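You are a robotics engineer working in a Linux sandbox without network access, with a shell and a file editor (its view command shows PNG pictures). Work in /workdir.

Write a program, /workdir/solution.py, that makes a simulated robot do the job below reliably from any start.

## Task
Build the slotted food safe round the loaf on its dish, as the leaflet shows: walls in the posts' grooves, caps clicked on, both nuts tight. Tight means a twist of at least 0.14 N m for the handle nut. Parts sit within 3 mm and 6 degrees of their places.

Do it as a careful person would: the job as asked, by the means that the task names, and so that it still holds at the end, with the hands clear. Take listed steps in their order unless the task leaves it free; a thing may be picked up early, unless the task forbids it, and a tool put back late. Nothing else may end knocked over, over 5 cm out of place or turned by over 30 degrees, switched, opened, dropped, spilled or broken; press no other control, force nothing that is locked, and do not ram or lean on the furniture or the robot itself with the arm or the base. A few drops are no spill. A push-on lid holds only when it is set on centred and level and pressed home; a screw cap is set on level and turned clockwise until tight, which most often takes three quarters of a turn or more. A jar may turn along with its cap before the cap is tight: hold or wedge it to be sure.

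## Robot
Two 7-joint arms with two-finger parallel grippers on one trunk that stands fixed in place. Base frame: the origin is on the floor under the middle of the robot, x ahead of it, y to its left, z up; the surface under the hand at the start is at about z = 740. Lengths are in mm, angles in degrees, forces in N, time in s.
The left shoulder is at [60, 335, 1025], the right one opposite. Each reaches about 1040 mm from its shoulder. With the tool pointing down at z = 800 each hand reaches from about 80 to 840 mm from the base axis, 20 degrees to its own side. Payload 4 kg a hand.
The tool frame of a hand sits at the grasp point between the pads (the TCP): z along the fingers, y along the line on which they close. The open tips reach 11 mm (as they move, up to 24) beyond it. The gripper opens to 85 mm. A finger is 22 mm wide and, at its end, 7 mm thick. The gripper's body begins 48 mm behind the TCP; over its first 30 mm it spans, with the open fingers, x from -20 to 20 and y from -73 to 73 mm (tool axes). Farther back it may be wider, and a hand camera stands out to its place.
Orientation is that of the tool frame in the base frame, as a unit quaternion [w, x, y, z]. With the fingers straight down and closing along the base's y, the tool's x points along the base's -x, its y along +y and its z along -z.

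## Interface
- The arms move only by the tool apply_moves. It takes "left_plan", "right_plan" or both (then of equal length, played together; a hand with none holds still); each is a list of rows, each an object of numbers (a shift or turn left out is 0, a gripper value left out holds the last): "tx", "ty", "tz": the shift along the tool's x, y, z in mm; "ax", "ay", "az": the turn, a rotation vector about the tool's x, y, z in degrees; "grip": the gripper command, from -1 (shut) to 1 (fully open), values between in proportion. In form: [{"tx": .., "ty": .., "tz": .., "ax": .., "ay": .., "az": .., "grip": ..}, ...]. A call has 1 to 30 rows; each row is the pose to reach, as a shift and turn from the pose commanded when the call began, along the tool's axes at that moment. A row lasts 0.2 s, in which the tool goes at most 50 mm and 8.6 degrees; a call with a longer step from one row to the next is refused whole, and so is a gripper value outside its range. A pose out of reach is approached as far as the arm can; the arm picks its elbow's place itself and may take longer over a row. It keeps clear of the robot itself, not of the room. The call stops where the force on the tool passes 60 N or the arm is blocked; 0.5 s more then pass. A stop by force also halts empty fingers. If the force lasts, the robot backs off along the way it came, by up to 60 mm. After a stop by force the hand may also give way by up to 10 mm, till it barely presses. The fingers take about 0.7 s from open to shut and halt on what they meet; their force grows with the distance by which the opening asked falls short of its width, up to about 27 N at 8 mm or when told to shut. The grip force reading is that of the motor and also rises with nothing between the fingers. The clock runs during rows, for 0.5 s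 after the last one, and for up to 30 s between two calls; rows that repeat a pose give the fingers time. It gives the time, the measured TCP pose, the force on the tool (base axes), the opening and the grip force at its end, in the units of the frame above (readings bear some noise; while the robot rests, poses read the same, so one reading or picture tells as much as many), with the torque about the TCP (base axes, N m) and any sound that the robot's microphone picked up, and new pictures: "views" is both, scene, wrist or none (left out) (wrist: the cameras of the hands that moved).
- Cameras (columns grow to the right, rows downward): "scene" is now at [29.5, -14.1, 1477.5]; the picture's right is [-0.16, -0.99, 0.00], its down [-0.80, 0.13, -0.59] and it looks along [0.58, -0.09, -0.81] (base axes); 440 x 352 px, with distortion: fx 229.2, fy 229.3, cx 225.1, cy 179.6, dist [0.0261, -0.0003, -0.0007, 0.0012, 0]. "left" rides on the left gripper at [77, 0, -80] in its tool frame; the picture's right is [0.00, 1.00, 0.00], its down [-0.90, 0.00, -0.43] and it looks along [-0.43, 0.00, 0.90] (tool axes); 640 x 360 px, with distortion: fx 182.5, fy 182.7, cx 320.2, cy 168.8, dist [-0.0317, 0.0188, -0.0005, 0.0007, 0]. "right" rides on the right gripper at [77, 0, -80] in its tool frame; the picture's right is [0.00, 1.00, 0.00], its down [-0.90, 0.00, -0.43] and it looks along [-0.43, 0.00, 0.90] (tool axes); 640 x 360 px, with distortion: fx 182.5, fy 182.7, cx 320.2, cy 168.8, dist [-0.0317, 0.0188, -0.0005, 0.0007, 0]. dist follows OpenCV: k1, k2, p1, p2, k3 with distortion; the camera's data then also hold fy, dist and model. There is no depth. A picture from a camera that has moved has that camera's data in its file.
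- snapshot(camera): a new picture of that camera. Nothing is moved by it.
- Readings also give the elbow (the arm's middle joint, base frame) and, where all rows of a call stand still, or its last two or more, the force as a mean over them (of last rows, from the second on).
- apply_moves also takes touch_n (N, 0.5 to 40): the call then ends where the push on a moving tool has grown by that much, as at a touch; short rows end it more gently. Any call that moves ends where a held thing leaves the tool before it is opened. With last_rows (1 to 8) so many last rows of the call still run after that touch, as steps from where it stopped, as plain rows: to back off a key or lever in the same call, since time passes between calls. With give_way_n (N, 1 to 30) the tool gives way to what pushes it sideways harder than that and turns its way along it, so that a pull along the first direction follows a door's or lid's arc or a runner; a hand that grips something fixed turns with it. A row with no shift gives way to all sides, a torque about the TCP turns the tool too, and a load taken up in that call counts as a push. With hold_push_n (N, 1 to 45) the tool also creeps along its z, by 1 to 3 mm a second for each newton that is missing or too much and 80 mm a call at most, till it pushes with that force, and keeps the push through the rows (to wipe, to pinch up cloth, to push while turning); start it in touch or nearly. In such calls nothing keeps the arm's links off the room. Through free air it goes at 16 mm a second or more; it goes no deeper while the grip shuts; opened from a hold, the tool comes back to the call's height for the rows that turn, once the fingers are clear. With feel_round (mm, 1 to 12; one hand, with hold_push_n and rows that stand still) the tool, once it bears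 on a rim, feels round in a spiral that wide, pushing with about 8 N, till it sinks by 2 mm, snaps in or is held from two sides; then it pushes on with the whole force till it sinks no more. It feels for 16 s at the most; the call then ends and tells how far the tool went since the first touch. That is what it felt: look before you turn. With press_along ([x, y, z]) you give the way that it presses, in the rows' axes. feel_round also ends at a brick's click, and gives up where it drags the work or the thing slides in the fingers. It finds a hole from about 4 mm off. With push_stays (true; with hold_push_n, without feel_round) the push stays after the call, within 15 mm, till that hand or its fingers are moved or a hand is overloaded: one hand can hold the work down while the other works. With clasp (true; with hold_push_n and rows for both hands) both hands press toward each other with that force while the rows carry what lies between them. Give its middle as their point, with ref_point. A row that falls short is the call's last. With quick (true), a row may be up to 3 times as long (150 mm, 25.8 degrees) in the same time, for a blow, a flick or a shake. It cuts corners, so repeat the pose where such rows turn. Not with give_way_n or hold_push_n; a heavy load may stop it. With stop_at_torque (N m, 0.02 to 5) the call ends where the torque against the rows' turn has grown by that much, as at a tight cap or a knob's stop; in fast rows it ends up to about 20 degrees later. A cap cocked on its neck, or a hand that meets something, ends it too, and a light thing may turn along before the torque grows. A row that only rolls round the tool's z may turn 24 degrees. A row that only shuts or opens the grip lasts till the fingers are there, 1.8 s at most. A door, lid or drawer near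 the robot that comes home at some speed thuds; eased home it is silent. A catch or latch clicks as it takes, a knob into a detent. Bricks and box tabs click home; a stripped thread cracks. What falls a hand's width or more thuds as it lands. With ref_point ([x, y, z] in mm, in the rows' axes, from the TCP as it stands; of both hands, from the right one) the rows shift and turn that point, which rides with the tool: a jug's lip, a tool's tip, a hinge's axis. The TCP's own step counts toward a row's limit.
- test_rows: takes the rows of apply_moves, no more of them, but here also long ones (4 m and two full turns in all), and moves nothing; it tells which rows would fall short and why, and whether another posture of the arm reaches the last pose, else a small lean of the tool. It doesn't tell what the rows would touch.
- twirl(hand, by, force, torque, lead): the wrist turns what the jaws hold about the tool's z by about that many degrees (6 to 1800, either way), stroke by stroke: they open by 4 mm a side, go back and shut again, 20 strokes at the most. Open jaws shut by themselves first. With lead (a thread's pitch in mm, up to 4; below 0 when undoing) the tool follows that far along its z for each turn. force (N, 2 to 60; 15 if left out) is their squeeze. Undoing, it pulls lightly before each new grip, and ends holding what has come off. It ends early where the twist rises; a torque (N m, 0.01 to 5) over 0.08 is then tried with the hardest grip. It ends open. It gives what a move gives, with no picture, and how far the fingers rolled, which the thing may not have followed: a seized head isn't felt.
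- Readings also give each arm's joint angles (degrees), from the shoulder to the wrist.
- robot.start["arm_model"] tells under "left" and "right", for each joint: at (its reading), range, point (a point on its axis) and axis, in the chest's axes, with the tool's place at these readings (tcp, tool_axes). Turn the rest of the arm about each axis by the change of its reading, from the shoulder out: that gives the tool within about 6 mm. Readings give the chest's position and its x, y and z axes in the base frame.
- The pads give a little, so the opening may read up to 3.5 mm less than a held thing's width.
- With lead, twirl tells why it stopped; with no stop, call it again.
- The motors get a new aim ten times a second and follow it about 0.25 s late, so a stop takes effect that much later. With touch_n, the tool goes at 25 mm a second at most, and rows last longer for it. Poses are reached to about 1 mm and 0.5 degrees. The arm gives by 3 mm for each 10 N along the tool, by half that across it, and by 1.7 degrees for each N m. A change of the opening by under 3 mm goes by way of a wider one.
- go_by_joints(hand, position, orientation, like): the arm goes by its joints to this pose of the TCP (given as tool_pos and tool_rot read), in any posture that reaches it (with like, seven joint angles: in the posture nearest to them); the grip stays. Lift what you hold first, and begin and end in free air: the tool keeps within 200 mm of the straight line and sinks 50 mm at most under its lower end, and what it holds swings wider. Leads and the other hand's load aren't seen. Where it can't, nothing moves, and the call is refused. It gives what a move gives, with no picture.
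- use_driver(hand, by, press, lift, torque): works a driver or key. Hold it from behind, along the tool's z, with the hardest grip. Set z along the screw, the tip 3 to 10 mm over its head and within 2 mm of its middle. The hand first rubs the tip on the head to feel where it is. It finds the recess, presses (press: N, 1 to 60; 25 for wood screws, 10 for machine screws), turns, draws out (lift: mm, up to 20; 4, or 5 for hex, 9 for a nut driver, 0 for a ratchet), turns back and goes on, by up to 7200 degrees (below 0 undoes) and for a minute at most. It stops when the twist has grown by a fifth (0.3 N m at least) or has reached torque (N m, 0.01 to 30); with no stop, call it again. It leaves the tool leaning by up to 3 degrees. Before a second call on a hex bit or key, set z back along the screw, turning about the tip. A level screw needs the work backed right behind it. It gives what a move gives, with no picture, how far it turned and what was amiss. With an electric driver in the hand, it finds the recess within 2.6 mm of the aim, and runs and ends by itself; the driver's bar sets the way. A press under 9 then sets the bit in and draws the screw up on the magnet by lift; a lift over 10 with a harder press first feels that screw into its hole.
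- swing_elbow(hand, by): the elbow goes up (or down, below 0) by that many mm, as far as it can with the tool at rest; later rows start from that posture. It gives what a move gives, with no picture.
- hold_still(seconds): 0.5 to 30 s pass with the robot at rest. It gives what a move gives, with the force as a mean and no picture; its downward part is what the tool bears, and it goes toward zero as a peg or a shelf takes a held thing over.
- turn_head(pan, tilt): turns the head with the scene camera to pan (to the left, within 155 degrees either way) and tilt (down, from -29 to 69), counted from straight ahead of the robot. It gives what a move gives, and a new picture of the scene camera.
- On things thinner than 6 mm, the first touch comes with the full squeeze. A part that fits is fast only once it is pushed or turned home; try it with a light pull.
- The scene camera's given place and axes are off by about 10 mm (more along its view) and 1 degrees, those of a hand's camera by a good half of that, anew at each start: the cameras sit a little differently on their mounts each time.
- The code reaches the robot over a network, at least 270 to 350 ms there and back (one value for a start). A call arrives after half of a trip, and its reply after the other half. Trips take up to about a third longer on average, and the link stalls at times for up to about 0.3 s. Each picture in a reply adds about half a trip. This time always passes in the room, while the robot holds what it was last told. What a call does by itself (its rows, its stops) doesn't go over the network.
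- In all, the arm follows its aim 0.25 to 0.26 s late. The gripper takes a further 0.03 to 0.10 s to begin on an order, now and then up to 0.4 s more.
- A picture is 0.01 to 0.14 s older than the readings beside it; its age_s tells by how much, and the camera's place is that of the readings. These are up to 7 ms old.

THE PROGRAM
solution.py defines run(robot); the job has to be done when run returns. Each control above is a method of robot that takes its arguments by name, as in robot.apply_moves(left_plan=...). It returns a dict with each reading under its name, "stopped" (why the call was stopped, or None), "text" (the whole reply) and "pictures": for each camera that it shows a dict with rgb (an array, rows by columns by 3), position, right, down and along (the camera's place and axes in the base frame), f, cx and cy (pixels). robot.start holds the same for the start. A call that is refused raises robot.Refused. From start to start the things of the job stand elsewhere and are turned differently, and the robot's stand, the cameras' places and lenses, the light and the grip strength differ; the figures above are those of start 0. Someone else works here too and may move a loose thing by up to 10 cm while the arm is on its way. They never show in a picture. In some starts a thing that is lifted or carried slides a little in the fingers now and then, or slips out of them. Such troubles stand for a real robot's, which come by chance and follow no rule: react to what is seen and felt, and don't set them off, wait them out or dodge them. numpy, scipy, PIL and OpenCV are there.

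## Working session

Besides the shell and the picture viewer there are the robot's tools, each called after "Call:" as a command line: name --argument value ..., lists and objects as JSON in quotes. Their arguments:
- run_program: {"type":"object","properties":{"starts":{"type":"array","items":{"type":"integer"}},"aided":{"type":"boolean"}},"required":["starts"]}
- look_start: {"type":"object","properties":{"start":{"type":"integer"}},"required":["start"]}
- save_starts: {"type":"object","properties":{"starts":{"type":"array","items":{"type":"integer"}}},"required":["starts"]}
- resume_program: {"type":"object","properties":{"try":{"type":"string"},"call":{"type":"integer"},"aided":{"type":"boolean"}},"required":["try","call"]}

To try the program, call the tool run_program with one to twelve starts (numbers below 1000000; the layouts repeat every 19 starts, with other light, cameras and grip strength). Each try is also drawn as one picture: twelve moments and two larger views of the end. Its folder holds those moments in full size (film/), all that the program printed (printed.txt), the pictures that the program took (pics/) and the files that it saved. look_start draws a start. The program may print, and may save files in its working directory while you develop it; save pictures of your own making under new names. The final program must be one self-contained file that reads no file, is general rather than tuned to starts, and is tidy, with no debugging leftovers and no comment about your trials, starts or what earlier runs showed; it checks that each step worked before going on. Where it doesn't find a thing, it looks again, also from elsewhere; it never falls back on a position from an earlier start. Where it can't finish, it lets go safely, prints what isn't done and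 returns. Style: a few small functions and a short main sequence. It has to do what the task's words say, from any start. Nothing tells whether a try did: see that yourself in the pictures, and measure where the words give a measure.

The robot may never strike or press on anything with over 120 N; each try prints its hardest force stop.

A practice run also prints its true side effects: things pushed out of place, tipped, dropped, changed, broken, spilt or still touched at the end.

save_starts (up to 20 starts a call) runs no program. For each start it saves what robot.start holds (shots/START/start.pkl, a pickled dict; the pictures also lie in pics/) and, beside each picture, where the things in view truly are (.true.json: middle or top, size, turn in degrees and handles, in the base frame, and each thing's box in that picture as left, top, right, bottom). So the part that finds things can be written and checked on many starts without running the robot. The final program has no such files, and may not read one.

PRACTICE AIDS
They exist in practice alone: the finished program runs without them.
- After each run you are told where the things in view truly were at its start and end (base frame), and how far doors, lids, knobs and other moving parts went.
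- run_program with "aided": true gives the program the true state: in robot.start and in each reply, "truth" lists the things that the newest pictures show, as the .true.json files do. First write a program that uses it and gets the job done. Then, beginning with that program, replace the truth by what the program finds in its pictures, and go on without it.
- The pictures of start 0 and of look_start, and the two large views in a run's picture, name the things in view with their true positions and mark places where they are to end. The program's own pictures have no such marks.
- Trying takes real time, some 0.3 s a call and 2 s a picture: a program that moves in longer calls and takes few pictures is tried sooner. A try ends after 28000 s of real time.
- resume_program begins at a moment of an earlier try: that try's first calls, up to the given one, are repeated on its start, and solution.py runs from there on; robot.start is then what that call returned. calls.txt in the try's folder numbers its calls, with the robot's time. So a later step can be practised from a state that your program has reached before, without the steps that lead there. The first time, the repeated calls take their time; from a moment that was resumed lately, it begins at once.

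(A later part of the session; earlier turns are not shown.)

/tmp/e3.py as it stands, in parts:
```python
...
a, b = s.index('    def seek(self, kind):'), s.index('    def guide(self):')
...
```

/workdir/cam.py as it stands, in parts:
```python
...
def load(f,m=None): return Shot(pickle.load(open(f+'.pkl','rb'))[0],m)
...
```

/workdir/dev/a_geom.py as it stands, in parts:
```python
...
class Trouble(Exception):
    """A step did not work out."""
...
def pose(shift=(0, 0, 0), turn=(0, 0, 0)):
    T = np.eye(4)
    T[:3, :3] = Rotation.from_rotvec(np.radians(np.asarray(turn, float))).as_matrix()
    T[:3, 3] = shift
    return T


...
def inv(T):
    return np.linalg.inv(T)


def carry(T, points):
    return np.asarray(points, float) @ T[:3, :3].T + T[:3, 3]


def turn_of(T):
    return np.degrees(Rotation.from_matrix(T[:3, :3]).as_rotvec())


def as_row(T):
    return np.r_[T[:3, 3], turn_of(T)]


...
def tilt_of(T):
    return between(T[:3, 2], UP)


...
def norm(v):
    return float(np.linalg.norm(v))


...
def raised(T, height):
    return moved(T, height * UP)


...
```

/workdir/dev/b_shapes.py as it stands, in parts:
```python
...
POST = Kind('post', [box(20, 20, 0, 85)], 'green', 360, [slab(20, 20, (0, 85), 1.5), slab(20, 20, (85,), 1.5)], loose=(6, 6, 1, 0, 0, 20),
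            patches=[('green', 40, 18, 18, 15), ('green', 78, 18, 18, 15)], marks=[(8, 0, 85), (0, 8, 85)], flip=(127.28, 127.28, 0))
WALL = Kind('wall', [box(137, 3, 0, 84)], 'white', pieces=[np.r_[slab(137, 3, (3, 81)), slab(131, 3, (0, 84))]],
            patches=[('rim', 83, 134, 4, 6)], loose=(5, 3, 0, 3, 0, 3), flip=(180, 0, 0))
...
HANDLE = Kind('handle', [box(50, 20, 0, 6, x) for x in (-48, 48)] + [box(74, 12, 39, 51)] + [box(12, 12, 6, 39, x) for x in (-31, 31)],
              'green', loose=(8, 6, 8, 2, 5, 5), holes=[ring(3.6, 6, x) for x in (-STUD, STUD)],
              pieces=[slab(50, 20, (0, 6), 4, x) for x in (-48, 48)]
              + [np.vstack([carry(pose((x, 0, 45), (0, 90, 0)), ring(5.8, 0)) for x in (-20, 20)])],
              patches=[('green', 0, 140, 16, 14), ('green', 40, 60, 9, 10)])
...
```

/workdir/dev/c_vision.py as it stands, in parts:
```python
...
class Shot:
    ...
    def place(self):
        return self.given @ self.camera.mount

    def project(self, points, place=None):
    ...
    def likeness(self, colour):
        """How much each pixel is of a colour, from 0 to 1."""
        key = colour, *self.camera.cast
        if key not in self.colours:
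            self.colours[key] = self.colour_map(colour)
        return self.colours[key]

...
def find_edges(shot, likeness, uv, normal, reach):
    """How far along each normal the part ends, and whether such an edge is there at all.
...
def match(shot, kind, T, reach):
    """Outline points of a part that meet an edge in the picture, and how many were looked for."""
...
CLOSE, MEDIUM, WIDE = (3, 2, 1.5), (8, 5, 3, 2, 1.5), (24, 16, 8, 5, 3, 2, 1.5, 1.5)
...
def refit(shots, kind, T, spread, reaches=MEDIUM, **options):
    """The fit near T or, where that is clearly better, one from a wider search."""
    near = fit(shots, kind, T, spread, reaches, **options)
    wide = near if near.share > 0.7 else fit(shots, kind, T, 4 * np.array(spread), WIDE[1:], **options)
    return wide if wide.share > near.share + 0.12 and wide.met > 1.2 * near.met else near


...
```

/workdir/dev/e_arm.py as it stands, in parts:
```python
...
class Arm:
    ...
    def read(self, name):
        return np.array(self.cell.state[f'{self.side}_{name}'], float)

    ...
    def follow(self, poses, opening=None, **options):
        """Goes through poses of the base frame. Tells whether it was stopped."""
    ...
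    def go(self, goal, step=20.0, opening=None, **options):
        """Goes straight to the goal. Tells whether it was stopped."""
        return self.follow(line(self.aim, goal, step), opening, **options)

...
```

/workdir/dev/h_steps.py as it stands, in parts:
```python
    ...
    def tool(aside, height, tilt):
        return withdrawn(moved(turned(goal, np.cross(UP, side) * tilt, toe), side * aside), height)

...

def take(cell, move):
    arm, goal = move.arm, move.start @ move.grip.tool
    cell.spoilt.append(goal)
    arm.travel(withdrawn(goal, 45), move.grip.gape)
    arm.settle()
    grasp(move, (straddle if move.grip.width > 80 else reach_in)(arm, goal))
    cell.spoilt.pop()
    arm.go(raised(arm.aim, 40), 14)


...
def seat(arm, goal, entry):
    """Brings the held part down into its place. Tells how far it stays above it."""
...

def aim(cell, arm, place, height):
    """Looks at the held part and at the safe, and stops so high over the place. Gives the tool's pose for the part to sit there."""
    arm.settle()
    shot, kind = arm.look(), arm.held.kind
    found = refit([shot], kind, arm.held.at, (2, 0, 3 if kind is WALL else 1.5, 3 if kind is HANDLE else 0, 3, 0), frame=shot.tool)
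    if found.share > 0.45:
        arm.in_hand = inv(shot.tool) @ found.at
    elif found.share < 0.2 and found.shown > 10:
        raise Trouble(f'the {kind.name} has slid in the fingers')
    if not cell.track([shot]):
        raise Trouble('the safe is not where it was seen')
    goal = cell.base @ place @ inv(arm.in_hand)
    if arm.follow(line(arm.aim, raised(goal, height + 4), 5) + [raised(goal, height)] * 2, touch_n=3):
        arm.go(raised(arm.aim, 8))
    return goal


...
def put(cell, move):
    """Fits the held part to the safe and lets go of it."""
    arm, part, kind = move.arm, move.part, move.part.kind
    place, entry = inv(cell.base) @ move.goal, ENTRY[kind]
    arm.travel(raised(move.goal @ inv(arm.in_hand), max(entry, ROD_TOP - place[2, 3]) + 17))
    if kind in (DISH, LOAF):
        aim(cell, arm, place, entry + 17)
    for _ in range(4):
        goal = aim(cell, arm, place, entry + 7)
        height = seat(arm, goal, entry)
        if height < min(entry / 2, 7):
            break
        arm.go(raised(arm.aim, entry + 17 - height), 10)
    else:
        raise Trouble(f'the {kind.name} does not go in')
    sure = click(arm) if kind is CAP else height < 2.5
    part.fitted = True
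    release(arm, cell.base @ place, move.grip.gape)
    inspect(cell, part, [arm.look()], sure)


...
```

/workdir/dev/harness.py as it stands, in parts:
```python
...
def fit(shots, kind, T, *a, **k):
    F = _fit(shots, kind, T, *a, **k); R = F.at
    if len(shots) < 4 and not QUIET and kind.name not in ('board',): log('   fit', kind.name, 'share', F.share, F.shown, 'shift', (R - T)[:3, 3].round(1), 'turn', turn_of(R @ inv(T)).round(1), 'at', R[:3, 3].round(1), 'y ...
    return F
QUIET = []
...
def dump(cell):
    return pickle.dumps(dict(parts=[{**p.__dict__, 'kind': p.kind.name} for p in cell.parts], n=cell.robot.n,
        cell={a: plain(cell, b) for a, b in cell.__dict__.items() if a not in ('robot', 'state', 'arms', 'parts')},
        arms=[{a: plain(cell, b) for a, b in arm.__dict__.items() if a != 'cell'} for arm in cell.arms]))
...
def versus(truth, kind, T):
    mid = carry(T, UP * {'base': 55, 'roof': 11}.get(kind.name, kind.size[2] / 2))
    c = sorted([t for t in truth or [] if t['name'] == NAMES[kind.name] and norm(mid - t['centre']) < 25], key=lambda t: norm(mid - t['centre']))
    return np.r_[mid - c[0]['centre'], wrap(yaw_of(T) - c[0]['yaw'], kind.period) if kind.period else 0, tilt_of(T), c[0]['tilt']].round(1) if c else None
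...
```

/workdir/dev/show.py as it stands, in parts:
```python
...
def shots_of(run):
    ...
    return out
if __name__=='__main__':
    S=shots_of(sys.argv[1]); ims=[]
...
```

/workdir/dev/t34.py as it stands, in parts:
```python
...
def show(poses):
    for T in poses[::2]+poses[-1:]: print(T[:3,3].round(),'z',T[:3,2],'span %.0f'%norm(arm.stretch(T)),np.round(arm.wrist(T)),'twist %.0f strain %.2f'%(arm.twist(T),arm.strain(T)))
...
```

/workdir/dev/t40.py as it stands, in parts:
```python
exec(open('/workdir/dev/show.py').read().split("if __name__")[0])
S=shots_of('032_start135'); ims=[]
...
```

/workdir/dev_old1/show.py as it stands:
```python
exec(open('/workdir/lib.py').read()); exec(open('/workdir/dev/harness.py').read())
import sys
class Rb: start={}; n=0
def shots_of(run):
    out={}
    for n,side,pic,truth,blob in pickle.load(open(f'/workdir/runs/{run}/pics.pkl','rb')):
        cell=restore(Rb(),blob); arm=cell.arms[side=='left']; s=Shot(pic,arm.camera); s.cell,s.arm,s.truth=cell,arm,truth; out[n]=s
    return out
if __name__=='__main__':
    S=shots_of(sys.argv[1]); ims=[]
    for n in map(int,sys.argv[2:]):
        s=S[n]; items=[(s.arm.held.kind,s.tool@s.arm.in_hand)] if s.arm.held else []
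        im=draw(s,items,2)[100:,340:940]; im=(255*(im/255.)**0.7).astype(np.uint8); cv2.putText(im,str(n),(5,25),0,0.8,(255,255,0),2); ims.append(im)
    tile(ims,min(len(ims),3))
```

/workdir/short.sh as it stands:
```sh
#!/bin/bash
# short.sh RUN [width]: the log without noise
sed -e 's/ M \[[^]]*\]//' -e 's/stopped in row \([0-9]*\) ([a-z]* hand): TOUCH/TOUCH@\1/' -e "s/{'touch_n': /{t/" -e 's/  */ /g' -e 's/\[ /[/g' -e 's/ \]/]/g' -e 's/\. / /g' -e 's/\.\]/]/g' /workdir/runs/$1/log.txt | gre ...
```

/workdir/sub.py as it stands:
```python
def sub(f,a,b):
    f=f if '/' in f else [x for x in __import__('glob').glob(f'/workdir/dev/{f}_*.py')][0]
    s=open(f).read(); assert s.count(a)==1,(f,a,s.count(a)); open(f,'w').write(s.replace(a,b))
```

View /workdir/v/a.png

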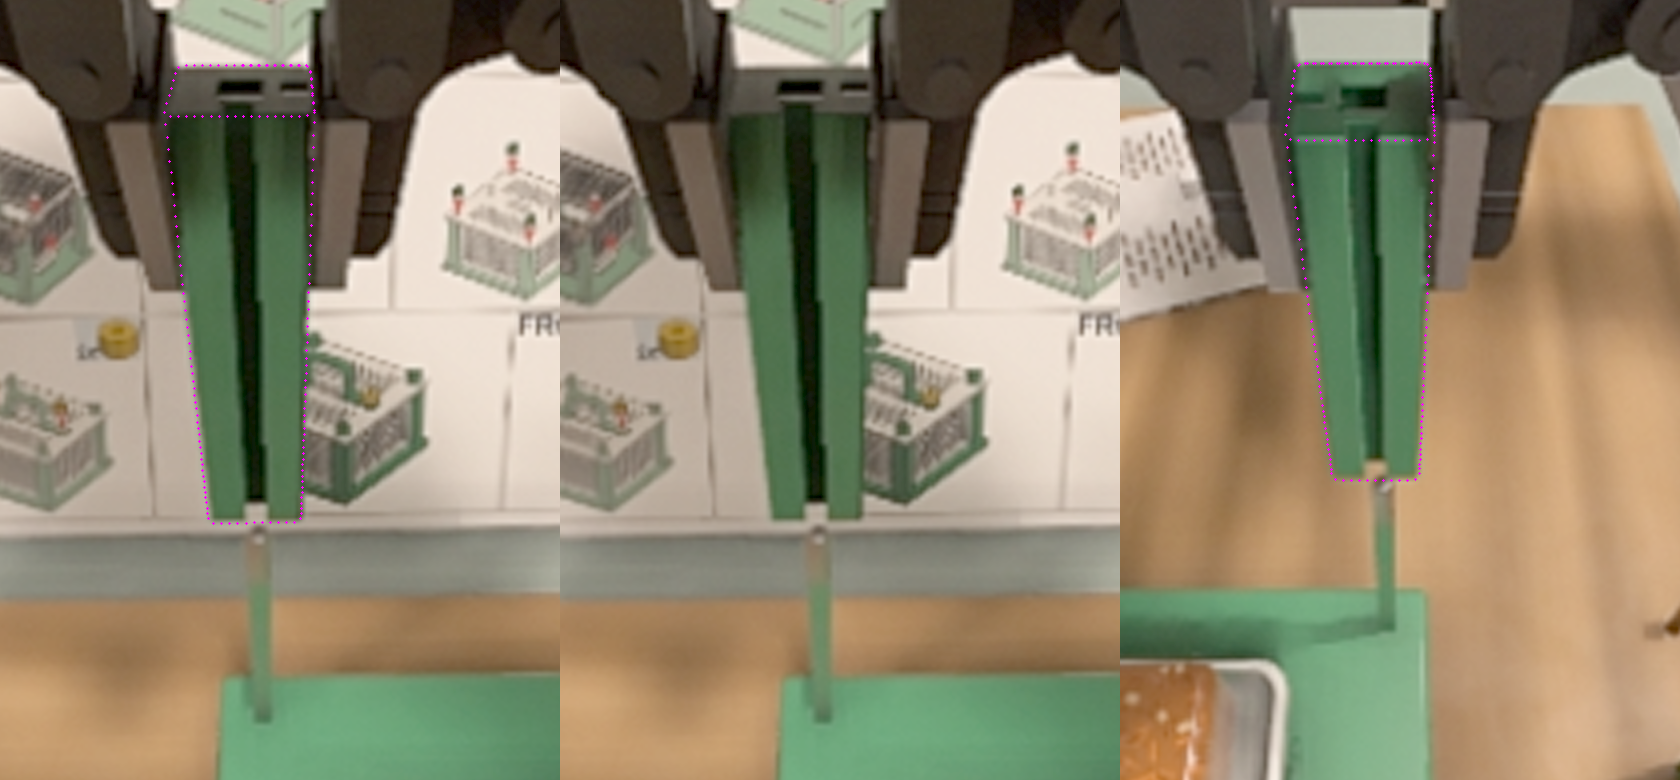

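```bash
cd /workdir/dev; ls -la ../runs/*/pics.pkl | awk '{print $5,$9}' | tr '\n' ' '; cat ../lib.py | head -30; cat > t41.py <<'E'
exec(open('/workdir/dev/show.py').read().split("if __name__")[0])
import glob
out=[]
for f in sorted(glob.glob('/workdir/runs/*/pics.pkl')):
    run=f.split('/')[3]
    try: S=shots_of(run)
    except Exception as e: print(run,'skip',repr(e)[:60]); continue
    for n,s in S.items():
        if s.arm.held:
            kind=s.arm.held.kind; T=s.tool@s.arm.in_hand; QUIET.append(1)
            sp=(2, 0, 3 if kind is WALL else 1.5, 3 if kind is HANDLE else 0, 3, 0)
            a=fit([s],kind,T,sp,CLOSE,frame=s.tool); b=refit([s],kind,T,sp,frame=s.tool)
            d=lambda F: as_row(inv(s.tool)@F.at@inv(s.arm.in_hand))[[0,2,4]].round(1)
            lean=180-tilt_of(s.tool)
            print(run[:3],n,kind.name,f'lean {lean:.0f} close {a.share:.2f}',d(a),f'refit {b.share:.2f}',d(b), versus(s.truth,kind,a.at) if s.truth else '', '***' if norm(d(a)-d(b))>1.5 else '')
E
OMP_NUM_THREADS=1 python3 t41.py
```

```text
9745450 ../runs/011_start10/pics.pkl 30148478 ../runs/012_start10/pics.pkl 7011383 ../runs/013_start10/pics.pkl 4208426 ../runs/015_start12/pics.pkl 2104027 ../runs/015_start18/pics.pkl 4208437 ../runs/015_start2/pics.pkl 2104028 ../runs/015_start3/pics.pkl 4208425 ../runs/015_start32/pics.pkl 2104028 ../runs/015_start4/pics.pkl 2104027 ../runs/015_start5/pics.pkl 4208425 ../runs/015_start6/pics.pkl 2104027 ../runs/015_start9/pics.pkl 23435855 ../runs/016_start120/pics.pkl 5 ../runs/017_start120/pics.pkl 1830524 ../runs/018_start120/pics.pkl 13189064 ../runs/019_start120/pics.pkl 11212692 ../runs/020_start120/pics.pkl 10247163 ../runs/021_start120/pics.pkl 5440363 ../runs/022_start120/pics.pkl 6412858 ../runs/023_start120/pics.pkl 3418098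 ../runs/024_start120/pics.pkl 11936847 ../runs/025_start120/pics.pkl 4664712 ../runs/026_start120/pics.pkl 3032242 ../runs/027_start120/pics.pkl 4015824 ../runs/028_start120/pics.pkl 3191424 ../runs/029_start120/pics.pkl 3413850 ../runs/030_start120/pics.pkl 1656806 ../runs/031_start120/pics.pkl 25796218 ../runs/032_start135/pics.pkl import pickle,glob
exec(''.join(open(f).read() for f in sorted(glob.glob('/workdir/dev/[a-h]_*.py'))))
np.set_printoptions(precision=2, suppress=True, linewidth=160)
def load(f,cam):
    pic,st,tr=pickle.load(open(f+'.pkl','rb')); s=Shot(pic,cam); h='right' if f.split('/')[-1][0]=='r' else 'left'
    s.opening=st[h+'_opening']
    return s
def vec(T): return np.r_[T[:3,3],turn_of(T)]
def draw(shot,items,scale=3,box=None,pad=25):
    im=cv2.resize(shot.rgb.astype(np.uint8)[...,::-1],None,fx=scale,fy=scale,interpolation=cv2.INTER_CUBIC); U=[]
    for kind,T in items:
        for c in list(kind.pieces)+list(kind.holes):
            for u in outline(shot,c,T)[1]:
                U.append(u); cv2.circle(im,tuple(np.round((u+.5)*scale-.5).astype(int)),1,(255,0,255),-1)
    if box=='auto' and U:
        U=np.array(U); lo=np.maximum(U.min(0)-pad,0).astype(int)*scale; hi=(U.max(0)+pad).astype(int)*scale
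        im=im[lo[1]:hi[1],lo[0]:hi[0]]
    return np.ascontiguousarray(im[::-1,::-1])
def tile(ims,cols,fn='/workdir/v/a.png',size=None):
    if size: ims=[cv2.resize(i,None,fx=min(size[0]/i.shape[1],size[1]/i.shape[0]),fy=min(size[0]/i.shape[1],size[1]/i.shape[0]),interpolation=cv2.INTER_AREA) for i in ims]
    h=max(i.shape[0] for i in ims); w=max(i.shape[1] for i in ims)
    ims=[cv2.copyMakeBorder(i,0,h-i.shape[0],0,w-i.shape[1],0) for i in ims]
    while len(ims)%cols: ims.append(np.zeros_like(ims[0]))
    cv2.imwrite(fn,np.vstack([np.hstack(ims[i:i+cols]) for i in range(0,len(ims),cols)]))
def survey(n):
    c,pics=pickle.load(open(f'/workdir/data/{n}.pkl','rb'))
    cams={'left':Camera(),'right':Camera()}
    return c,{s:[Shot(p,cams[s]) for h,p,st in pics if h==s] for s in cams},cams
def bgr(s): return np.ascontiguousarray(s.rgb.astype(np.uint8)[::-1,::-1,::-1])
def calibrated(n):
011 35 dish lean 0 close 0.85 [ 0.9  0.3 -0. ] refit 0.86 [ 0.9  0.3 -0. ] [ 0.1 -0.8 -0.4 -0.6  0.4  1. ] 
012 35 dish lean 1 close 0.86 [ 0.7  0.4 -0.1] refit 0.86 [ 0.7  0.4 -0.1] [ 0.1 -1.4  0.1 -0.4  0.7  1. ] 
012 50 loaf lean 10 close 0.49 [0.6 1.7 1.6] refit 0.54 [0.6 1.7 1.8] [-1.  -0.9  0.4  0.1  1.5  0. ] 
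012 65 post lean 0 close 0.90 [-0.5  0.1  0.5] refit 0.90 [-0.5  0.1  0.5] [-0.5  0.8 -0.9 -0.8  0.5  0. ] 
012 81 post lean 0 close 0.91 [ 0.  -0.8 -0.1] refit 0.91 [-0.  -0.8 -0.2] [0.3 0.6 0.2 0.2 0.1 0. ] 
012 95 post lean 0 close 0.89 [-1.8  0.9  0.3] refit 0.89 [-1.8  0.9  0.3] [ 0.4  1.1 -1.3 -1.1  0.3  0. ] 
012 110 post lean 0 close 0.77 [-2.4  0.8 -1. ] refit 0.78 [-2.4  0.8 -1. ] [ 2.1  0.5  1.2 -0.2  1.3  1. ] 
012 126 wall lean 0 close 0.91 [0.7 0.1 0.6] refit 0.91 [0.6 0.2 0.6] [ 0.8  0.7 -0.6 -0.1  0.5  0. ] 
012 140 wall lean 0 close 0.97 [ 0.3 -0.6 -0.1] refit 0.97 [ 0.3 -0.6 -0.1] [ 0.6 -0.4  0.1 -0.1  0.3  1. ] 
012 155 wall lean 10 close 0.79 [-0.2 -1.8  1.8] refit 0.79 [-0.2 -1.8  1.9] [-0.1  0.6  1.8 -0.   1.9  0. ] 
012 169 wall lean 0 close 0.88 [ 0.4 -1.7 -0.1] refit 0.88 [ 0.4 -1.7 -0.1] [0.5 0.5 1.9 0.1 0.2 0. ] 
012 183 roof lean 0 close 0.92 [-0.2 -0.3 -0.2] refit 0.92 [-0.2 -0.3 -0.2] [-0.5  0.8  0.1  0.2  0.4  0. ] 
012 200 cap lean 0 close 0.90 [ 0.1  0.1 -0.7] refit 0.90 [ 0.1  0.1 -0.7] [0.5 0.7 0.3 0.  0.9 1. ] 
012 214 cap lean 0 close 0.73 [ 0.1  0.2 -0.4] refit 0.73 [ 0.1  0.2 -0.4] [-0.1 -0.1  0.1  0.   0.6  0. ] 
012 229 cap lean 12 close 0.88 [ 0.4 -0.6  0.6] refit 0.88 [ 0.3 -0.5  0.8] [-0.6  0.1  0.4  0.   0.5  0. ] 
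013 199 cap lean 0 close 0.93 [ 0.  0. -1.] refit 0.93 [ 0.  0. -1.] [ 0.5  0.2 -0.1  0.   0.5  0. ] 
013 217 cap lean 0 close 0.97 [ 0.   0.1 -0.7] refit 0.97 [ 0.   0.1 -0.7] [0.4 0.6 0.4 0.  0.9 0. ] 
013 236 cap lean 12 close 0.91 [-0.2 -0.4  0.1] refit 0.94 [-0.2 -0.4  0. ] [-1.1  0.2 -0.3  0.   0.1  0. ] 
016 37 dish lean 10 close 0.84 [ 0.6  0.2 -0.4] refit 0.84 [ 0.6  0.2 -0.4] [-0.5 -0.6 -0.1  0.   0.6  0. ] 
016 39 dish lean 10 close 0.93 [-0.1  0.3  0.1] refit 0.93 [-0.1  0.3  0.1] [-0.3 -0.3  0.1  0.   0.1  1. ] 
016 57 loaf lean 0 close 0.64 [ 0.8  4.2 -0.4] refit 0.64 [ 0.8  4.3 -0.2] [ 0.2 -0.4  0.2  0.4  0.7  1. ] 
016 59 loaf lean 1 close 0.66 [-1.1  2.2 -1.3] refit 0.66 [-1.1  2.1 -1.3] [ 0.8 -1.  -0.3 -0.4  1.1  1. ] 
016 87 post lean 0 close 0.72 [-0.5  0.2  0.3] refit 0.72 [-0.5  0.2  0.3] [ 0.7  0.6 -0.2  0.2  0.4  1. ] 
016 101 post lean 0 close 0.71 [-0.5  0.5 -0.2] refit 0.71 [-0.4  0.5 -0.2] [ 0.4  0.4 -0.2 -0.7  0.2  1. ] 
016 114 post lean 10 close 0.50 [ 0.4  0.3 -1.1] refit 0.48 [ 0.3  0.4 -1.2] [ 0.5 -0.1  0.7 -0.7  1.4  0. ] 
016 127 post lean 10 close 0.78 [-0.1  0.5  0. ] refit 0.78 [-0.1  0.5  0. ] [-0.1  0.2 -0.3 -0.4  0.4  1. ] 
016 141 wall lean 0 close 0.82 [-0.2  2.8  0.4] refit 0.80 [-0.1  2.5  0.4] [ 0.3  0.1  1.2 -0.4  0.7  1. ] 
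016 147 wall lean 1 close 0.62 [-1.1 -1.5  3.9] refit 0.57 [-1.  -1.3  3.5] [-0.8  1.1  4.5 -0.3  3.7  7. ] 
016 153 wall lean 1 close 0.31 [-1.  -4.1  4.6] refit 0.61 [-10.6   0.7  16.1] [-0.6  8.3  3.  -0.2  4.5 23. ] ***
016 178 wall lean 10 close 0.99 [1.2 0.1 0.8] refit 0.99 [1.2 0.  0.8] [ 0.2  0.8  0.6 -0.   0.8  0. ] 
016 184 wall lean 10 close 0.99 [ 1.1  1.3 -1. ] refit 0.99 [ 1.1  1.3 -1. ] [ 0.5  6.5 -4.5 -0.1  1.1 16. ] 
016 190 wall lean 10 close 0.99 [-1.   0.9 -1.8] refit 0.99 [-1.   0.9 -1.8] [ 0.3  8.2 -8.   0.2  1.6 28. ] 
016 219 wall lean 0 close 0.93 [-0.1  0.5 -0.1] refit 0.93 [-0.1  0.5 -0.1] [ 0.7 -0.5 -0.  -0.2  0.1  0. ] 
016 233 wall lean 0 close 0.82 [ 0.7  0.9 -0.3] refit 0.82 [ 0.7  0.9 -0.3] [-0.1 -0.5 -1.  -0.2  0.   1. ] 
016 239 wall lean 0 close 0.86 [ 1.1  1.8 -7.5] refit 0.75 [ 1.2  4.2 -2.1] [ 0.8 -0.7 -3.8 -0.3  7.8 14. ] ***
016 245 wall lean 1 close 0.64 [ 1.8  0.9 -5.6] refit 0.64 [ 1.8  0.7 -5.8] [ 7.4 -1.  -6.5  0.9  5.6 28. ] 
018 142 wall lean 0 close 0.85 [ 0.3  3.2 -0. ] refit 0.85 [ 0.3  3.2 -0.1] [ 0.7 -0.1  0.8  0.3  0.2  0. ] 
018 148 wall lean 1 close 0.87 [-0.3 -0.1  0.1] refit 0.87 [-0.3 -0.   0.4] [-0.6 -0.1  3.2  0.4  0.   1. ] 
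018 152 wall lean 1 close 0.89 [ 0.3  0.  -0.8] refit 0.90 [ 0.3  0.  -0.8] [-0.1  0.7  2.3  0.4  0.8  1. ] 
018 163 wall lean 1 close 0.83 [ 0.2  1.6 -0.5] refit 0.83 [ 0.1  1.7 -0.2] [-0.4  0.6  0.1  0.2  0.1  1. ] 
018 167 wall lean 1 close 0.89 [-0.3 -1.  -0.1] refit 0.90 [-0.3 -1.1 -0.2] [-0.6  0.1  2.2 -0.3  0.1  1. ] 
018 171 wall lean 1 close 0.85 [ 0.3  1.1 -1.3] refit 0.86 [ 0.3  1.2 -1.1] [-0.6  1.4  0.2 -0.1  1.2  1. ] 
018 189 wall lean 1 close 0.90 [ 0.1 -0.6 -0.1] refit 0.90 [ 0.  -1.1 -1.1] [-0.3  0.4  1.7  0.4  0.2  1. ] 
018 200 wall lean 2 close 0.90 [ 0.   0.7 -0.5] refit 0.90 [-0.   0.9  0.1] [-0.8  0.6  0.6 -0.1  0.5  1. ] 
019 142 wall lean 0 close 0.98 [-0.1  0.7 -0.3] refit 0.98 [-0.1  0.7 -0.3] [ 0.2 -0.5 -0.6 -0.5  0.2  0. ] 
019 155 wall lean 0 close 0.89 [0.2 0.6 0. ] refit 0.90 [0.2 0.6 0. ] [ 0.4 -0.4 -0.9 -0.4  0.4  0. ] 
019 169 wall lean 20 close 0.82 [-1.7  3.1  1.5] refit 0.82 [-1.7  3.1  1.5] [ 0.2 -0.2 -0.6 -0.5  1.6  1. ] 
019 281 wall lean 0 close 0.70 [-2.1 -3.   1.1] refit 0.84 [-2.5 -3.  -1.6] [ 3.   0.2 -9.4  0.3  1.2  0. ] ***
019 287 wall lean 1 close 0.89 [1.4 0.5 0.9] refit 0.92 [2.1 0.8 2.9] [  5.7  -0.3 -15.3   0.3   1.   25. ] ***
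019 293 wall lean 1 close 0.88 [ 0.9  2.2 -0.4] refit 0.86 [ 0.9  2.2 -0.4] [  9.    0.2 -10.9   0.5   0.5  30. ] 
019 299 wall lean 0 close 0.91 [ 0.4  1.9 -1. ] refit 0.90 [ 0.4  1.9 -1. ] [  9.1  -0.1 -12.8  -0.3   0.9  32. ] 
019 332 wall lean 0 close 0.86 [ 0.1  1.5 -1.9] refit 0.87 [ 0.1  1.5 -1.9] [  8.6   0.6 -14.   -0.5   1.8  35. ] 
019 338 wall lean 2 close 0.92 [ 0.3  1.5 -0.9] refit 0.92 [ 0.3  1.5 -0.9] [  8.7   0.  -15.3   0.    0.8  36. ] 
019 344 wall lean 2 close 0.93 [ 0.3  1.4 -0.8] refit 0.93 [ 0.3  1.4 -0.8] [  9.3  -0.2 -16.8   0.4   0.8  37. ] 
019 350 wall lean 3 close 0.93 [-1.6  0.9 -3.7] refit 0.97 [-1.1  1.1 -3.8] [  5.6   0.4 -20.2  -0.1   3.5  51. ] 
020 144 wall lean 0 close 0.91 [ 0.3  0.2 -0. ] refit 0.90 [0.3 0.3 0. ] [-0.  -0.7 -0.2 -0.2  0.   0. ] 
020 159 wall lean 0 close 0.87 [ 0.6  3.7 -0.1] refit 0.88 [ 0.5  3.7 -0. ] [-0.4 -0.8 -0.5 -0.4  0.2  0. ] 
020 174 wall lean 20 close 0.92 [-0.5  1.4  1.5] refit 0.92 [-0.5  1.4  1.5] [ 1.2 -0.2 -1.7 -0.2  1.4  0. ] 
020 192 wall lean 10 close 1.00 [ 1.  -0.3  0.7] refit 1.00 [ 1.  -0.3  0.7] [0.7 0.5 0.6 0.5 0.6 0. ] 
020 225 roof lean 0 close 0.96 [ 0.2 -0.1 -0. ] refit 0.96 [ 0.2 -0.1 -0. ] [ 1.1 -0.3  0.4 -0.3  0.2  0. ] 
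020 283 cap lean 12 close 0.70 [-0.  -0.3  0.7] refit 0.74 [-0.  -0.3  0.7] [  0.1  -0.4   3.1   0.    0.7 180. ] 
020 290 cap lean 11 close 0.59 [-0.8  0.7 -2.6] refit 0.61 [-0.8  0.8 -3. ] [  0.5  -0.3   0.7   0.    2.5 166. ] 
020 324 cap lean 0 close 1.00 [ 0.7 -0.4  0.1] refit 1.00 [ 0.7 -0.4  0.1] [  1.1   0.3   3.6   0.    0.3 180. ] 
020 331 cap lean 0 close 0.77 [ 0.1 -0.4 -0.1] refit 0.73 [ 10.2   5.5 -29.3] [  1.    0.2   3.3   0.    0.1 179. ] ***
021 242 cap lean 0 close 0.91 [ 0.1 -0.3  0.7] refit 0.91 [ 0.1 -0.3  0.6] [ 1.1 -0.1 -0.4  0.   0.6  0. ] 
021 259 cap lean 0 close 0.00 [-0.  0. -0.] refit 0.00 [-0.  0. -0.] None 
021 291 cap lean 0 close 0.87 [ 0.5 -0.3 -0.2] refit 0.87 [ 0.5 -0.3 -0.2] [ 0.1 -0.6  0.3  0.   0.2  0. ] 
021 334 cap lean 0 close 0.94 [0.6 0.2 0.6] refit 0.94 [0.6 0.1 0.6] [-0.2 -1.  -0.4  0.   0.4  0. ] 
022 245 handle lean 15 close 0.63 [ 0.3  0.3 -0.6] refit 0.63 [ 0.3  0.2 -0.6] [ 0.1 -0.5 -0.5  0.5  0.9  1. ] 
022 262 nut lean 12 close 0.80 [ 0.5  1.1 -1.9] refit 0.80 [ 0.5  1.1 -1.9] [ 0.5 -0.8 -0.6  0.   2.   3. ] 
023 244 handle lean 15 close 0.65 [ 0.9  0.7 -0.8] refit 0.64 [ 0.7  1.1 -0.6] [ 0.1 -0.5 -1.5  0.4  0.6  1. ] 
023 260 nut lean 0 close 0.81 [ 0.4  0.8 -1.5] refit 0.81 [ 0.4  0.8 -1.5] [ 0.5 -0.7 -0.4  0.   1.4  0. ] 
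023 294 nut lean 12 close 0.77 [ 0.4  0.1 -0.5] refit 0.77 [ 0.4  0.1 -0.4] None 
024 244 handle lean 15 close 0.71 [ 0.8 -0.5 -1.1] refit 0.71 [ 0.7 -0.5 -1. ] [ 1.5 -0.5 -2.3  0.1  2.2  2. ] 
024 260 nut lean 0 close 0.82 [ 0.1  0.6 -1.7] refit 0.82 [ 0.1  0.6 -1.7] [-0.4 -1.1 -0.8  0.   1.6  0. ] 
024 293 nut lean 12 close 0.75 [-0.1  0.3  0.3] refit 0.77 [-0.1  0.3  0.3] None 
026 181 post lean 10 close 0.95 [-0.6  0.5  0.1] refit 0.95 [-0.6  0.5  0.1] [ 0.4 -1.  -0.6  0.3  0.1  0. ] 
026 244 wall lean 0 close 0.96 [ 0.2  1.1 -0.1] refit 0.96 [ 0.2  1.1 -0.1] [ 0.2 -0.2 -1.1  0.1  0.2  0. ] 
031 170 wall lean 10 close 1.00 [ 0.1 -0.8  0.5] refit 1.00 [ 0.1 -0.8  0.5] [ 0.6 -0.5 -1.   0.4  0.4  2. ] 
032 37 dish lean 0 close 0.59 [ 0.4  0.3 -0.3] refit 0.57 [ 2.3 -2.2  3. ]  ***
032 39 dish lean 3 close 0.70 [-0.6  2.3 -3.1] refit 0.70 [-0.6  2.3 -3.1]  
032 57 loaf lean 20 close 0.43 [-0.3 -0.   0.7] refit 0.48 [-1.2  0.   1.3]  
032 59 loaf lean 21 close 0.34 [-0.2  0.   0.4] refit 0.34 [-0.2  0.1  0.4]  
032 75 post lean 0 close 0.87 [-0.9  0.9  0.2] refit 0.87 [-0.9  0.9  0.2]  
032 87 post lean 0 close 0.88 [-0.7  0.6  0.3] refit 0.88 [-0.7  0.6  0.3]  
032 99 post lean 10 close 0.93 [-0.9  0.3  0.5] refit 0.93 [-0.9  0.3  0.5]  
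032 111 post lean 20 close 0.58 [-0.2  1.2 -0.6] refit 0.69 [ 4.5  5.8 -5.9]  ***
032 119 post lean 14 close 0.54 [ 1.2  2.2 -3.2] refit 0.54 [ 1.4  2.2 -3.7]  
```

```bash
cd /workdir && PYTHONPATH=/workdir python3 - <<'E'
from sub import sub
sub('c', '''def match(shot, kind, T, reach):''', '''def match(shot, kind, T, reach, colour=None):''')
sub('c', '''    for these, colour in ((seen & ~dark, kind.colour), (seen & dark, 'dark')):
        if these.any():
            offset[these], good[these] = find_edges(shot, shot.likeness(colour), uv[these], normal[these], reach)''',
'''    for these, shade in ((seen & ~dark, colour or kind.colour), (seen & dark, 'dark')):
        if these.any():
            offset[these], good[these] = find_edges(shot, shot.likeness(shade), uv[these], normal[these], reach)''')
sub('c', '''        if colour == 'green':''', '''        if colour == 'any':
            return np.ones_like(level)
        if colour == 'green':''')
E
cd dev; cat > t42.py <<'E'
exec(open('/workdir/dev/show.py').read().split("if __name__")[0])
import glob
QUIET.append(1)
def sharp(s,kind,T):
    p,uv,nm,shown=match(s,kind,T,1.5,'any'); return (np.abs(((s.project(carry(T,p))-uv)*nm).sum(1))<1).sum()/max(shown,1)
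rows=[]; rng=np.random.default_rng(0)
bad={('016',n) for n in (147,153,184,190,239,245)}|{('019',n) for n in range(280,360)}|{('020',n) for n in (283,290,324,331)}|{('021',259),('032',119)}
for f in sorted(glob.glob('/workdir/runs/*/pics.pkl')):
    run=f.split('/')[3]
    if run[:3] in ('015','018','011','017'): continue
    S=shots_of(run)
    for n,s in S.items():
        if s.arm.held and (run[:3],n) not in bad:
            kind=s.arm.held.kind; T=s.tool@s.arm.in_hand
            sp=(2, 0, 3 if kind is WALL else 1.5, 3 if kind is HANDLE else 0, 3, 0)
            ref=fit([s],kind,T,sp,CLOSE,frame=s.tool).at
            for d in [None,(0,4,0),(0,7,0),(2,3,5),(-2,3,-5),(0,2,10),(0,2,-10)]:
                T0=T if d is None else s.tool@inv(pose((d[0],0,d[1]),(0,d[2],0)))@inv(s.tool)@ref
                s.arm.held.at=T0; s.things=[t for t in s.things if not(t.kind is kind and norm((t.at-T)[:3,3])<25)]
                c=[fit([s],kind,T0,sp,CLOSE,frame=s.tool),fit([s],kind,T0,sp,MEDIUM,frame=s.tool),fit([s],kind,T0,4*np.array(sp),WIDE[1:],frame=s.tool)]
                err=lambda F: max(norm((F.at-ref)[:3,3]),norm(turn_of(inv(F.at)@ref)))
                rows.append((run[:3],n,kind.name,d,[(F.share,F.met,sharp(s,kind,F.at),err(F)) for F in c]))
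pickle.dump(rows,open('/tmp/rows.pkl','wb'))
E
time OMP_NUM_THREADS=1 python3 t42.py; cat > t43.py <<'E'
import pickle,numpy as np,collections
rows=pickle.load(open('/tmp/rows.pkl','rb'))
def old(c): return 1 if c[1][0]>0.7 else 2 if c[2][0]>c[1][0]+.12 and c[2][1]>1.2*c[1][1] else 1
def rule(w,m1,m2): return lambda c: int(np.argmax([(1-w)*x[0]+w*x[2]-m for x,m in zip(c,(0,m1,m2))]))
rules={'old':old,'close':lambda c:0}
for w in (0,.5,.7,1):
    for m in (.03,.06,.1): rules[f'w{w} m{m}']=rule(w,m,m*1.3)
for name,r in rules.items():
    t=collections.Counter()
    for run,n,k,d,c in rows: t[d]+=c[r(c)][3]>2.2
    print(name.ljust(12),list(t.values()))
print(len(rows)//7)
for run,n,k,d,c in rows:
    if d is None and max(x[3] for x in c)>2.2: print(run,n,k,np.round(c,2).tolist())
E
python3 t43.py
```

```text
old          [2, 21, 31, 12, 27, 36, 40]
close        [0, 36, 47, 48, 39, 53, 56]
w0 m0.03     [1, 21, 22, 15, 22, 23, 29]
w0 m0.06     [1, 22, 24, 21, 26, 28, 35]
w0 m0.1      [1, 22, 26, 20, 28, 34, 41]
w0.5 m0.03   [1, 21, 22, 15, 25, 23, 30]
w0.5 m0.06   [1, 22, 24, 20, 27, 31, 37]
w0.5 m0.1    [1, 22, 24, 20, 29, 34, 41]
w0.7 m0.03   [1, 21, 22, 16, 24, 23, 31]
w0.7 m0.06   [1, 22, 24, 20, 27, 29, 38]
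w0.7 m0.1    [0, 22, 24, 20, 29, 35, 41]
w1 m0.03     [1, 19, 22, 16, 25, 26, 31]
w1 m0.06     [1, 22, 24, 20, 28, 28, 39]
w1 m0.1      [0, 22, 24, 20, 30, 36, 41]
59
012 110 post [[0.77, 72.0, 0.88, 0.0], [0.78, 73.0, 0.88, 0.03], [0.6, 58.0, 0.62, 4.07]]
012 126 wall [[0.91, 91.0, 0.94, 0.0], [0.91, 91.0, 0.95, 0.04], [0.83, 87.0, 0.87, 12.63]]
012 200 cap [[0.9, 27.0, 0.9, 0.0], [0.9, 27.0, 0.9, 0.01], [0.87, 27.0, 0.87, 2.27]]
013 199 cap [[0.93, 28.0, 0.93, 0.0], [0.93, 28.0, 0.93, 0.01], [0.94, 30.0, 0.88, 3.36]]
016 114 post [[0.5, 47.0, 0.9, 0.0], [0.48, 46.0, 0.9, 0.26], [0.37, 33.0, 0.69, 9.94]]
016 178 wall [[0.99, 92.0, 1.0, 0.0], [0.99, 92.0, 1.0, 0.01], [0.93, 87.0, 0.93, 7.87]]
019 169 wall [[0.82, 97.0, 0.85, 0.0], [0.82, 97.0, 0.85, 0.02], [0.82, 97.0, 0.84, 3.09]]
020 192 wall [[1.0, 98.0, 1.0, 0.0], [1.0, 98.0, 1.0, 0.02], [0.99, 94.0, 0.99, 6.09]]
022 245 handle [[0.63, 107.0, 0.65, 0.0], [0.63, 107.0, 0.65, 0.11], [0.63, 110.0, 0.65, 2.66]]
031 170 wall [[1.0, 100.0, 1.0, 0.0], [1.0, 100.0, 1.0, 0.01], [0.98, 101.0, 1.0, 3.29]]
032 37 dish [[0.59, 112.0, 0.55, 0.0], [0.57, 114.0, 0.57, 4.46], [0.52, 108.0, 0.56, 7.73]]
032 111 post [[0.58, 78.0, 0.66, 0.0], [0.69, 95.0, 0.74, 6.93], [0.77, 99.0, 0.76, 8.65]]
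real	1m1.045s
user	1m0.350s
sys	0m0.480s
```

```bash
cd /workdir && for r in 032_start135 016_start120 020_start120 012_start10; do ./short.sh $r 200 | awk '/^TAKE/{k=$2; c=0} /apply . 3 \[/{ if(k!="" ){ match($0,/F \[[^]]*\]/); printf "%s %s; ", k, substr($0,RSTART,RLENGTH); k=""} }'; echo; done; ./short.sh 032_start135 170 | sed -n '/TAKE dish/,/CK 67/p'
```

```text
dish F [-0.7 0.5 -1.6]; loaf F [0 -1.1 -1.1]; post F [0.5 -0.6 -0.6]; post F [0.5 -0.6 -1.5]; post F [-0.1 0.5 -0.4]; post F [0.6 -0.4 0.2]; post F [-1.1 0.2 -3.2]; 
dish F [0 0 -1.3]; loaf F [-0.3 -0.3 -0.8]; loaf F [0 -1.3 -0.8]; post F [0.6 -0.5 -0.2]; post F [-0.5 0.4 -0.3]; post F [-0.4 -0.1 0.1]; post F [-0.7 0 -0.7]; wall F [0.4 1.2 -1]; wall F [1 -0.3 0]; wall F [0.2 0.7 -0.3]; wall F [0.5 0 0.2]; 
wall F [-0.1 0.9 0.4]; wall F [0.1 0 -0.4]; wall F [1 -0.1 0.9]; wall F [-0.2 0.6 -0.5]; roof F [0.9 -0.4 -1.1]; cap F [-0.3 -0.9 -0.4]; cap F [0.8 0.3 -0.4]; 

TAKE dish left 0.46 grip 0.00 [407.6 -233.9 750] tilt 0.00 lean 0.00 -> [-0 0 12 0 0 180] lean 0.00
#32 t87 apply l 6 [369.6 -224.9 825.3] F [-0.1 0 -0.8] op 16.80 0.00 e [0.6 -1 0.2] 0.2
#33 t90 apply l 11 {t6} [369.7 -224.7 779.9] F [-1.3 -0.4 0.8] op 16.80 0.10 e [0.7 -0.8 -0.2] 0.1
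#34 t91 apply l 1 [369.6 -224.8 780.2] F [-0.3 0.2 0.2] op 3.90 24.40 e [0.6 -0.9 0.1] 0.2
#35 t92 apply l 3 [368.6 -223.7 820.5] F [-0.7 0.5 -1.6] op 3.90 24.40 e [-0.4 0.2 0.4] 0.2
#36 t96 apply l 12 [532.2 -71.1 907.9] F [0 -0.8 -1] op 3.90 24.30 e [-0.2 -0.3 0.7] 0.2
 fit dish share 0.57 201 shift [-0 -3.9 2.2] turn [-3 0 -0] at [572.3 -74.2 879.9] yaw 89.80
 fit dish share 0.52 209 shift [-0 -4.9 5.9] turn [-3.5 0 -0] at [572.3 -75.2 883.5] yaw 89.80
 fit base share 0.97 171 shift [0.2 -0.1 0] turn [0 0 -0.1] at [572.5 -70.1 750] yaw -90.02
#38 t102 apply l 21 {t3} [532.2 -69.3 812.2] F [0 0 -0.7] op 3.90 24.30 e [-0.4 -0.8 1.1] 0.2
 off [-0.38 -0.81]
 fit dish share 0.70 192 shift [0 2.2 -2.3] turn [3.1 -0 0] at [572.2 -69 782] yaw 89.81
 fit dish share 0.71 192 shift [0 2.3 -2.3] turn [3.1 -0 0] at [572.2 -69 782] yaw 89.81
 fit base share 0.97 224 shift [-0.3 -0 0] turn [0 0 0] at [572.3 -70.1 750] yaw -90.00
#40 t104 apply l 3 {t3} [531.2 -69.9 803.6] F [0.3 -0.4 -1.8] op 3.90 25.10 e [-1.1 -0.8 0.2] 0.3
 off [-1.12 -0.84]
#41 t108 apply l 17 {t2.5} [532 -69 792.3] F [0.6 -0.5 0.2] op 3.90 24.20 TOUCH@17 e [-0.3 0.1 -0] 0.2
#42 t110 apply l 5 {t6} [532 -69 792.2] F [-1.3 0.2 1.6] op 3.90 24.80 TOUCH@4 e [-0.3 0.1 0] 0.3
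HEIGHT -0.16 off [-0.32 0.06]
#43 t112 apply l 4 [532.7 -69.4 836.9] F [0.1 0.4 0.4] op 16.70 0.00 e [0.4 -0.3 -0.3] 0.3
 fit base share 0.99 240 shift [0.2 0.3 0] turn [0 0 -0] at [572.5 -69.8 750] yaw -90.01
 fit dish share 0.99 198 shift [-0.2 1 0.5] turn [0 0.1 0.1] at [572.3 -68.8 762.5] yaw 90.09
== CK 44 dish wall 134 cpu 25
SIGHT loaf right 2.00 [374 -434.5 750.5]
#45 t119 apply l 28 [330.5 598.9 1029.9] F [0.2 -0.2 0.6] op 16.70 0.10 e [0.9 -1 -0.1] 0.1
#46 t123 apply r 15 [376.5 -431.5 832.2] F [0.2 -0.3 -0.2] op 70.30 0.20 e [0.4 0.1 -0] 0.3
#48 t126 apply r 10 [376.6 -431.3 832.7] F [0 1.4 0.1] op 70.30 0.00 e [0.5 0.2 0.5] 0.3
 fit loaf share 0.62 645 shift [0.3 0.5 0.5] turn [0.2 0.3 -0.3] at [374.3 -434 750.9] yaw 57.59
 fit loaf share 0.61 644 shift [0.3 0.6 0.5] turn [0.3 0.4 -0.3] at [374.2 -433.9 751] yaw 57.58
TAKE loaf right 1.71 grip 0.40 [374.5 -434.2 750] tilt 0.00 lean 20.00 -> [0 0 16 0 0 0] lean 20.00
#50 t129 apply r 6 [376.6 -430 833.3] F [0 0.8 0.8] op 70.30 0.10 e [0.2 1 1.6] 0.4
#51 t130 go_by r [376.4 -431.3 832.1] F [0.6 0.6 0.7] op 69.90 0.00 
#52 t133 apply r 11 {t6} [376.4 -431.4 786.2] F [-0.7 0.3 -0.4] op 70.30 0.00 e [-0 -0.4 -0.5] 0.4
#53 t135 apply r 1 [376.3 -431.4 786.5] F [0.1 0.7 -0.5] op 52.00 13.60 e [-0.1 -0.4 -0.2] 0.4
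#54 t136 apply r 3 [376.1 -431 827.1] F [0 -1.1 -1.1] op 52.00 13.40 e [-0.3 -0 0.4] 0.2
#55 t141 apply r 17 [571.4 -68.2 912.5] F [-0.2 -0.5 -0.8] op 52.00 13.10 e [-0.9 -1.8 -1] 0.1
#56 t142 go_by r [572.4 -66.3 912.9] F [-0.2 0.4 -1.1] op 52.00 13.40 
 fit loaf share 0.48 352 shift [-0 -0.4 0.3] turn [1.3 -0 -0] at [572.6 -70.4 877] yaw -90.08
 fit loaf share 0.47 351 shift [-0 -0.9 0.2] turn [1.3 -0 -0] at [572.6 -70.9 876.8] yaw -90.08
 fit base share 0.90 230 shift [-0.3 -0.1 -0] turn [0 0 0.1] at [572.1 -69.9 750] yaw -89.86
#58 t147 apply r 18 {t3} [572 -65.1 832.6] F [-0.5 0.5 -0.8] op 52.00 13.40 e [0.1 0.2 0.6] 0.2
 off [0.06 0.18]
 fit loaf share 0.34 351 shift [0 0 -0] turn [0.4 -0 -0] at [571.9 -69.4 796] yaw -90.09
 fit loaf share 0.34 351 shift [-0 -0 -0] turn [0.4 -0 -0] at [571.9 -69.5 796] yaw -90.09
 fit base share 0.71 239 shift [0.1 0.8 -0] turn [0 0 0.1] at [572.2 -69.1 750] yaw -89.74
#60 t149 apply r 4 {t3} [571.9 -64.6 822.2] F [-0.6 0.3 -1.4] op 52.00 13.40 e [-0.2 -0.1 0.1] 0.3
 off [-0.18 -0.08]
#61 t153 apply r 15 {t6} [572.3 -65.5 802.4] F [0.4 0.2 0.2] op 52.00 13.70 TOUCH@13 e [0.2 -1 0] 0.4
HEIGHT 0.26 off [0.22 -0.98]
#62 t155 apply r 4 [570.7 -65.3 846.7] F [0.1 0.4 -0.8] op 70.40 0.00 e [-1.4 -0.8 -0.7] 0.3
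 fit base share 0.90 261 shift [-0.2 -0 -0] turn [0 0 -0] at [572 -69.2 750] yaw -89.77
 fit loaf share 0.74 277 shift [0.2 -0.1 0.1] turn [0.3 -0 1] at [572.2 -69.2 766.1] yaw -88.78
== CK 63 loaf wall 183 cpu 27
CENTRE [0 0 16 0 0 0]
SIGHT loaf right 1.01 [572 -69.2 766]
#64 t158 apply r 10 [571.8 -69.7 848.6] F [-0.8 -0.3 -0.7] op 70.40 0.10 e [-0.1 -0.4 0.1] 0.1
#66 t162 apply r 10 [572.1 -69.3 848.2] F [0.1 0.2 0.1] op 70.40 0.10 e [0.1 0 -0.4] 0.3
 fit loaf share 0.77 568 shift [0 -0.9 0.6] turn [-0.4 0.8 0.8] at [572.1 -70 766.6] yaw -88.99
 fit base share 0.97 476 shift [0.3 -0.4 0] turn [0 0 -0.1] at [572.4 -69.5 750] yaw -89.91
== CK 67 centre wall 193 cpu 27
```

```bash
cd /workdir && PYTHONPATH=/workdir python3 - <<'E'
from sub import sub
sub('c', '''def match(shot, kind, T, reach, colour=None):''', '''def match(shot, kind, T, reach):''')
sub('c', '''    for these, shade in ((seen & ~dark, colour or kind.colour), (seen & dark, 'dark')):
        if these.any():
            offset[these], good[these] = find_edges(shot, shot.likeness(shade), uv[these], normal[these], reach)''',
'''    for these, colour in ((seen & ~dark, kind.colour), (seen & dark, 'dark')):
        if these.any():
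            offset[these], good[these] = find_edges(shot, shot.likeness(colour), uv[these], normal[these], reach)''')
sub('c', '''        if colour == 'any':
            return np.ones_like(level)
''', '')
sub('h', '''def take(cell, move):''', '''def draw_out(arm, height):
    """Lifts the held part, unless it is wedged and would take something along. Tells whether it did."""
    arm.follow([raised(arm.aim, 5)] * 3)
    free = arm.read('force')[2] > -3.5
    arm.go(raised(arm.aim, height - 5 if free else -5), 14)
    return free


def take(cell, move):''')
sub('h', '''    cell.spoilt.pop()
    arm.go(raised(arm.aim, 40), 14)
''', '''    if not draw_out(arm, 40):
        raise Trouble(f'the {move.part.kind.name} is wedged')
    cell.spoilt.pop()
''')
sub('h', '''def aim(cell, arm, place, height):
    """Looks at the held part and at the safe, and stops so high over the place. Gives the tool's pose for the part to sit there."""''',
'''def aim(cell, arm, place, height, doubt=False):
    """Looks at the held part and at the safe, and stops so high over the place. Gives the tool's pose for the part to sit there.
    Unless the part is in doubt, it takes a much better fit to believe that it has slid far."""''')
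sub('h', '''    found = refit([shot], kind, arm.held.at, (2, 0, 3 if kind is WALL else 1.5, 3 if kind is HANDLE else 0, 3, 0), frame=shot.tool)
''', '''    spread = 2, 0, 3 if kind is WALL else 1.5, 3 if kind is HANDLE else 0, 3, 0
    near, far = fit([shot], kind, arm.held.at, spread, CLOSE, shot.tool), refit([shot], kind, arm.held.at, spread, frame=shot.tool)
    found = far if far.share > near.share + (0.05 if doubt else 0.25) else near
''')
sub('h', '''    for _ in range(4):
        goal = aim(cell, arm, place, entry + 7)
        height = seat(arm, goal, entry)
        if height < min(entry / 2, 7):
            break
        arm.go(raised(arm.aim, entry + 17 - height), 10)
    else:''', '''    enough = entry - 10 if kind is POST else min(entry / 2, 7)      # once on its rod, a post slides home by itself
    for attempt in range(4):
        height = seat(arm, aim(cell, arm, place, entry + 7, attempt > 0), entry)
        if height < enough or not draw_out(arm, entry + 17 - height):
            break
    else:''')
E
sed -n '/^def seat/,/^def release/p' dev/h_steps.py; cd dev; OMP_NUM_THREADS=1 timeout 600 python3 fake.py 2 2>&1 | tail -5
```

```text
def seat(arm, goal, entry):
    """Brings the held part down into its place. Tells how far it stays above it."""
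    kind = arm.held.kind
    height = (lower if kind is LOAF else feel_in if kind in (POST, CAP, NUT) else tap_in)(arm, goal, entry)
    if 2.5 < height < min(entry - 6, entry * 0.8):
        height = lower(arm, moved(goal, (*(arm.aim - goal)[:2, 3], 0)), touch=12)
    return height - 1.5 * (kind is CAP)


def release(arm, at, opening):
Not done: cap, handle, nut (too many attempts at the cap)
t 1014.8000000000015 calls 500 pics 98 cpu 98.419779292
```

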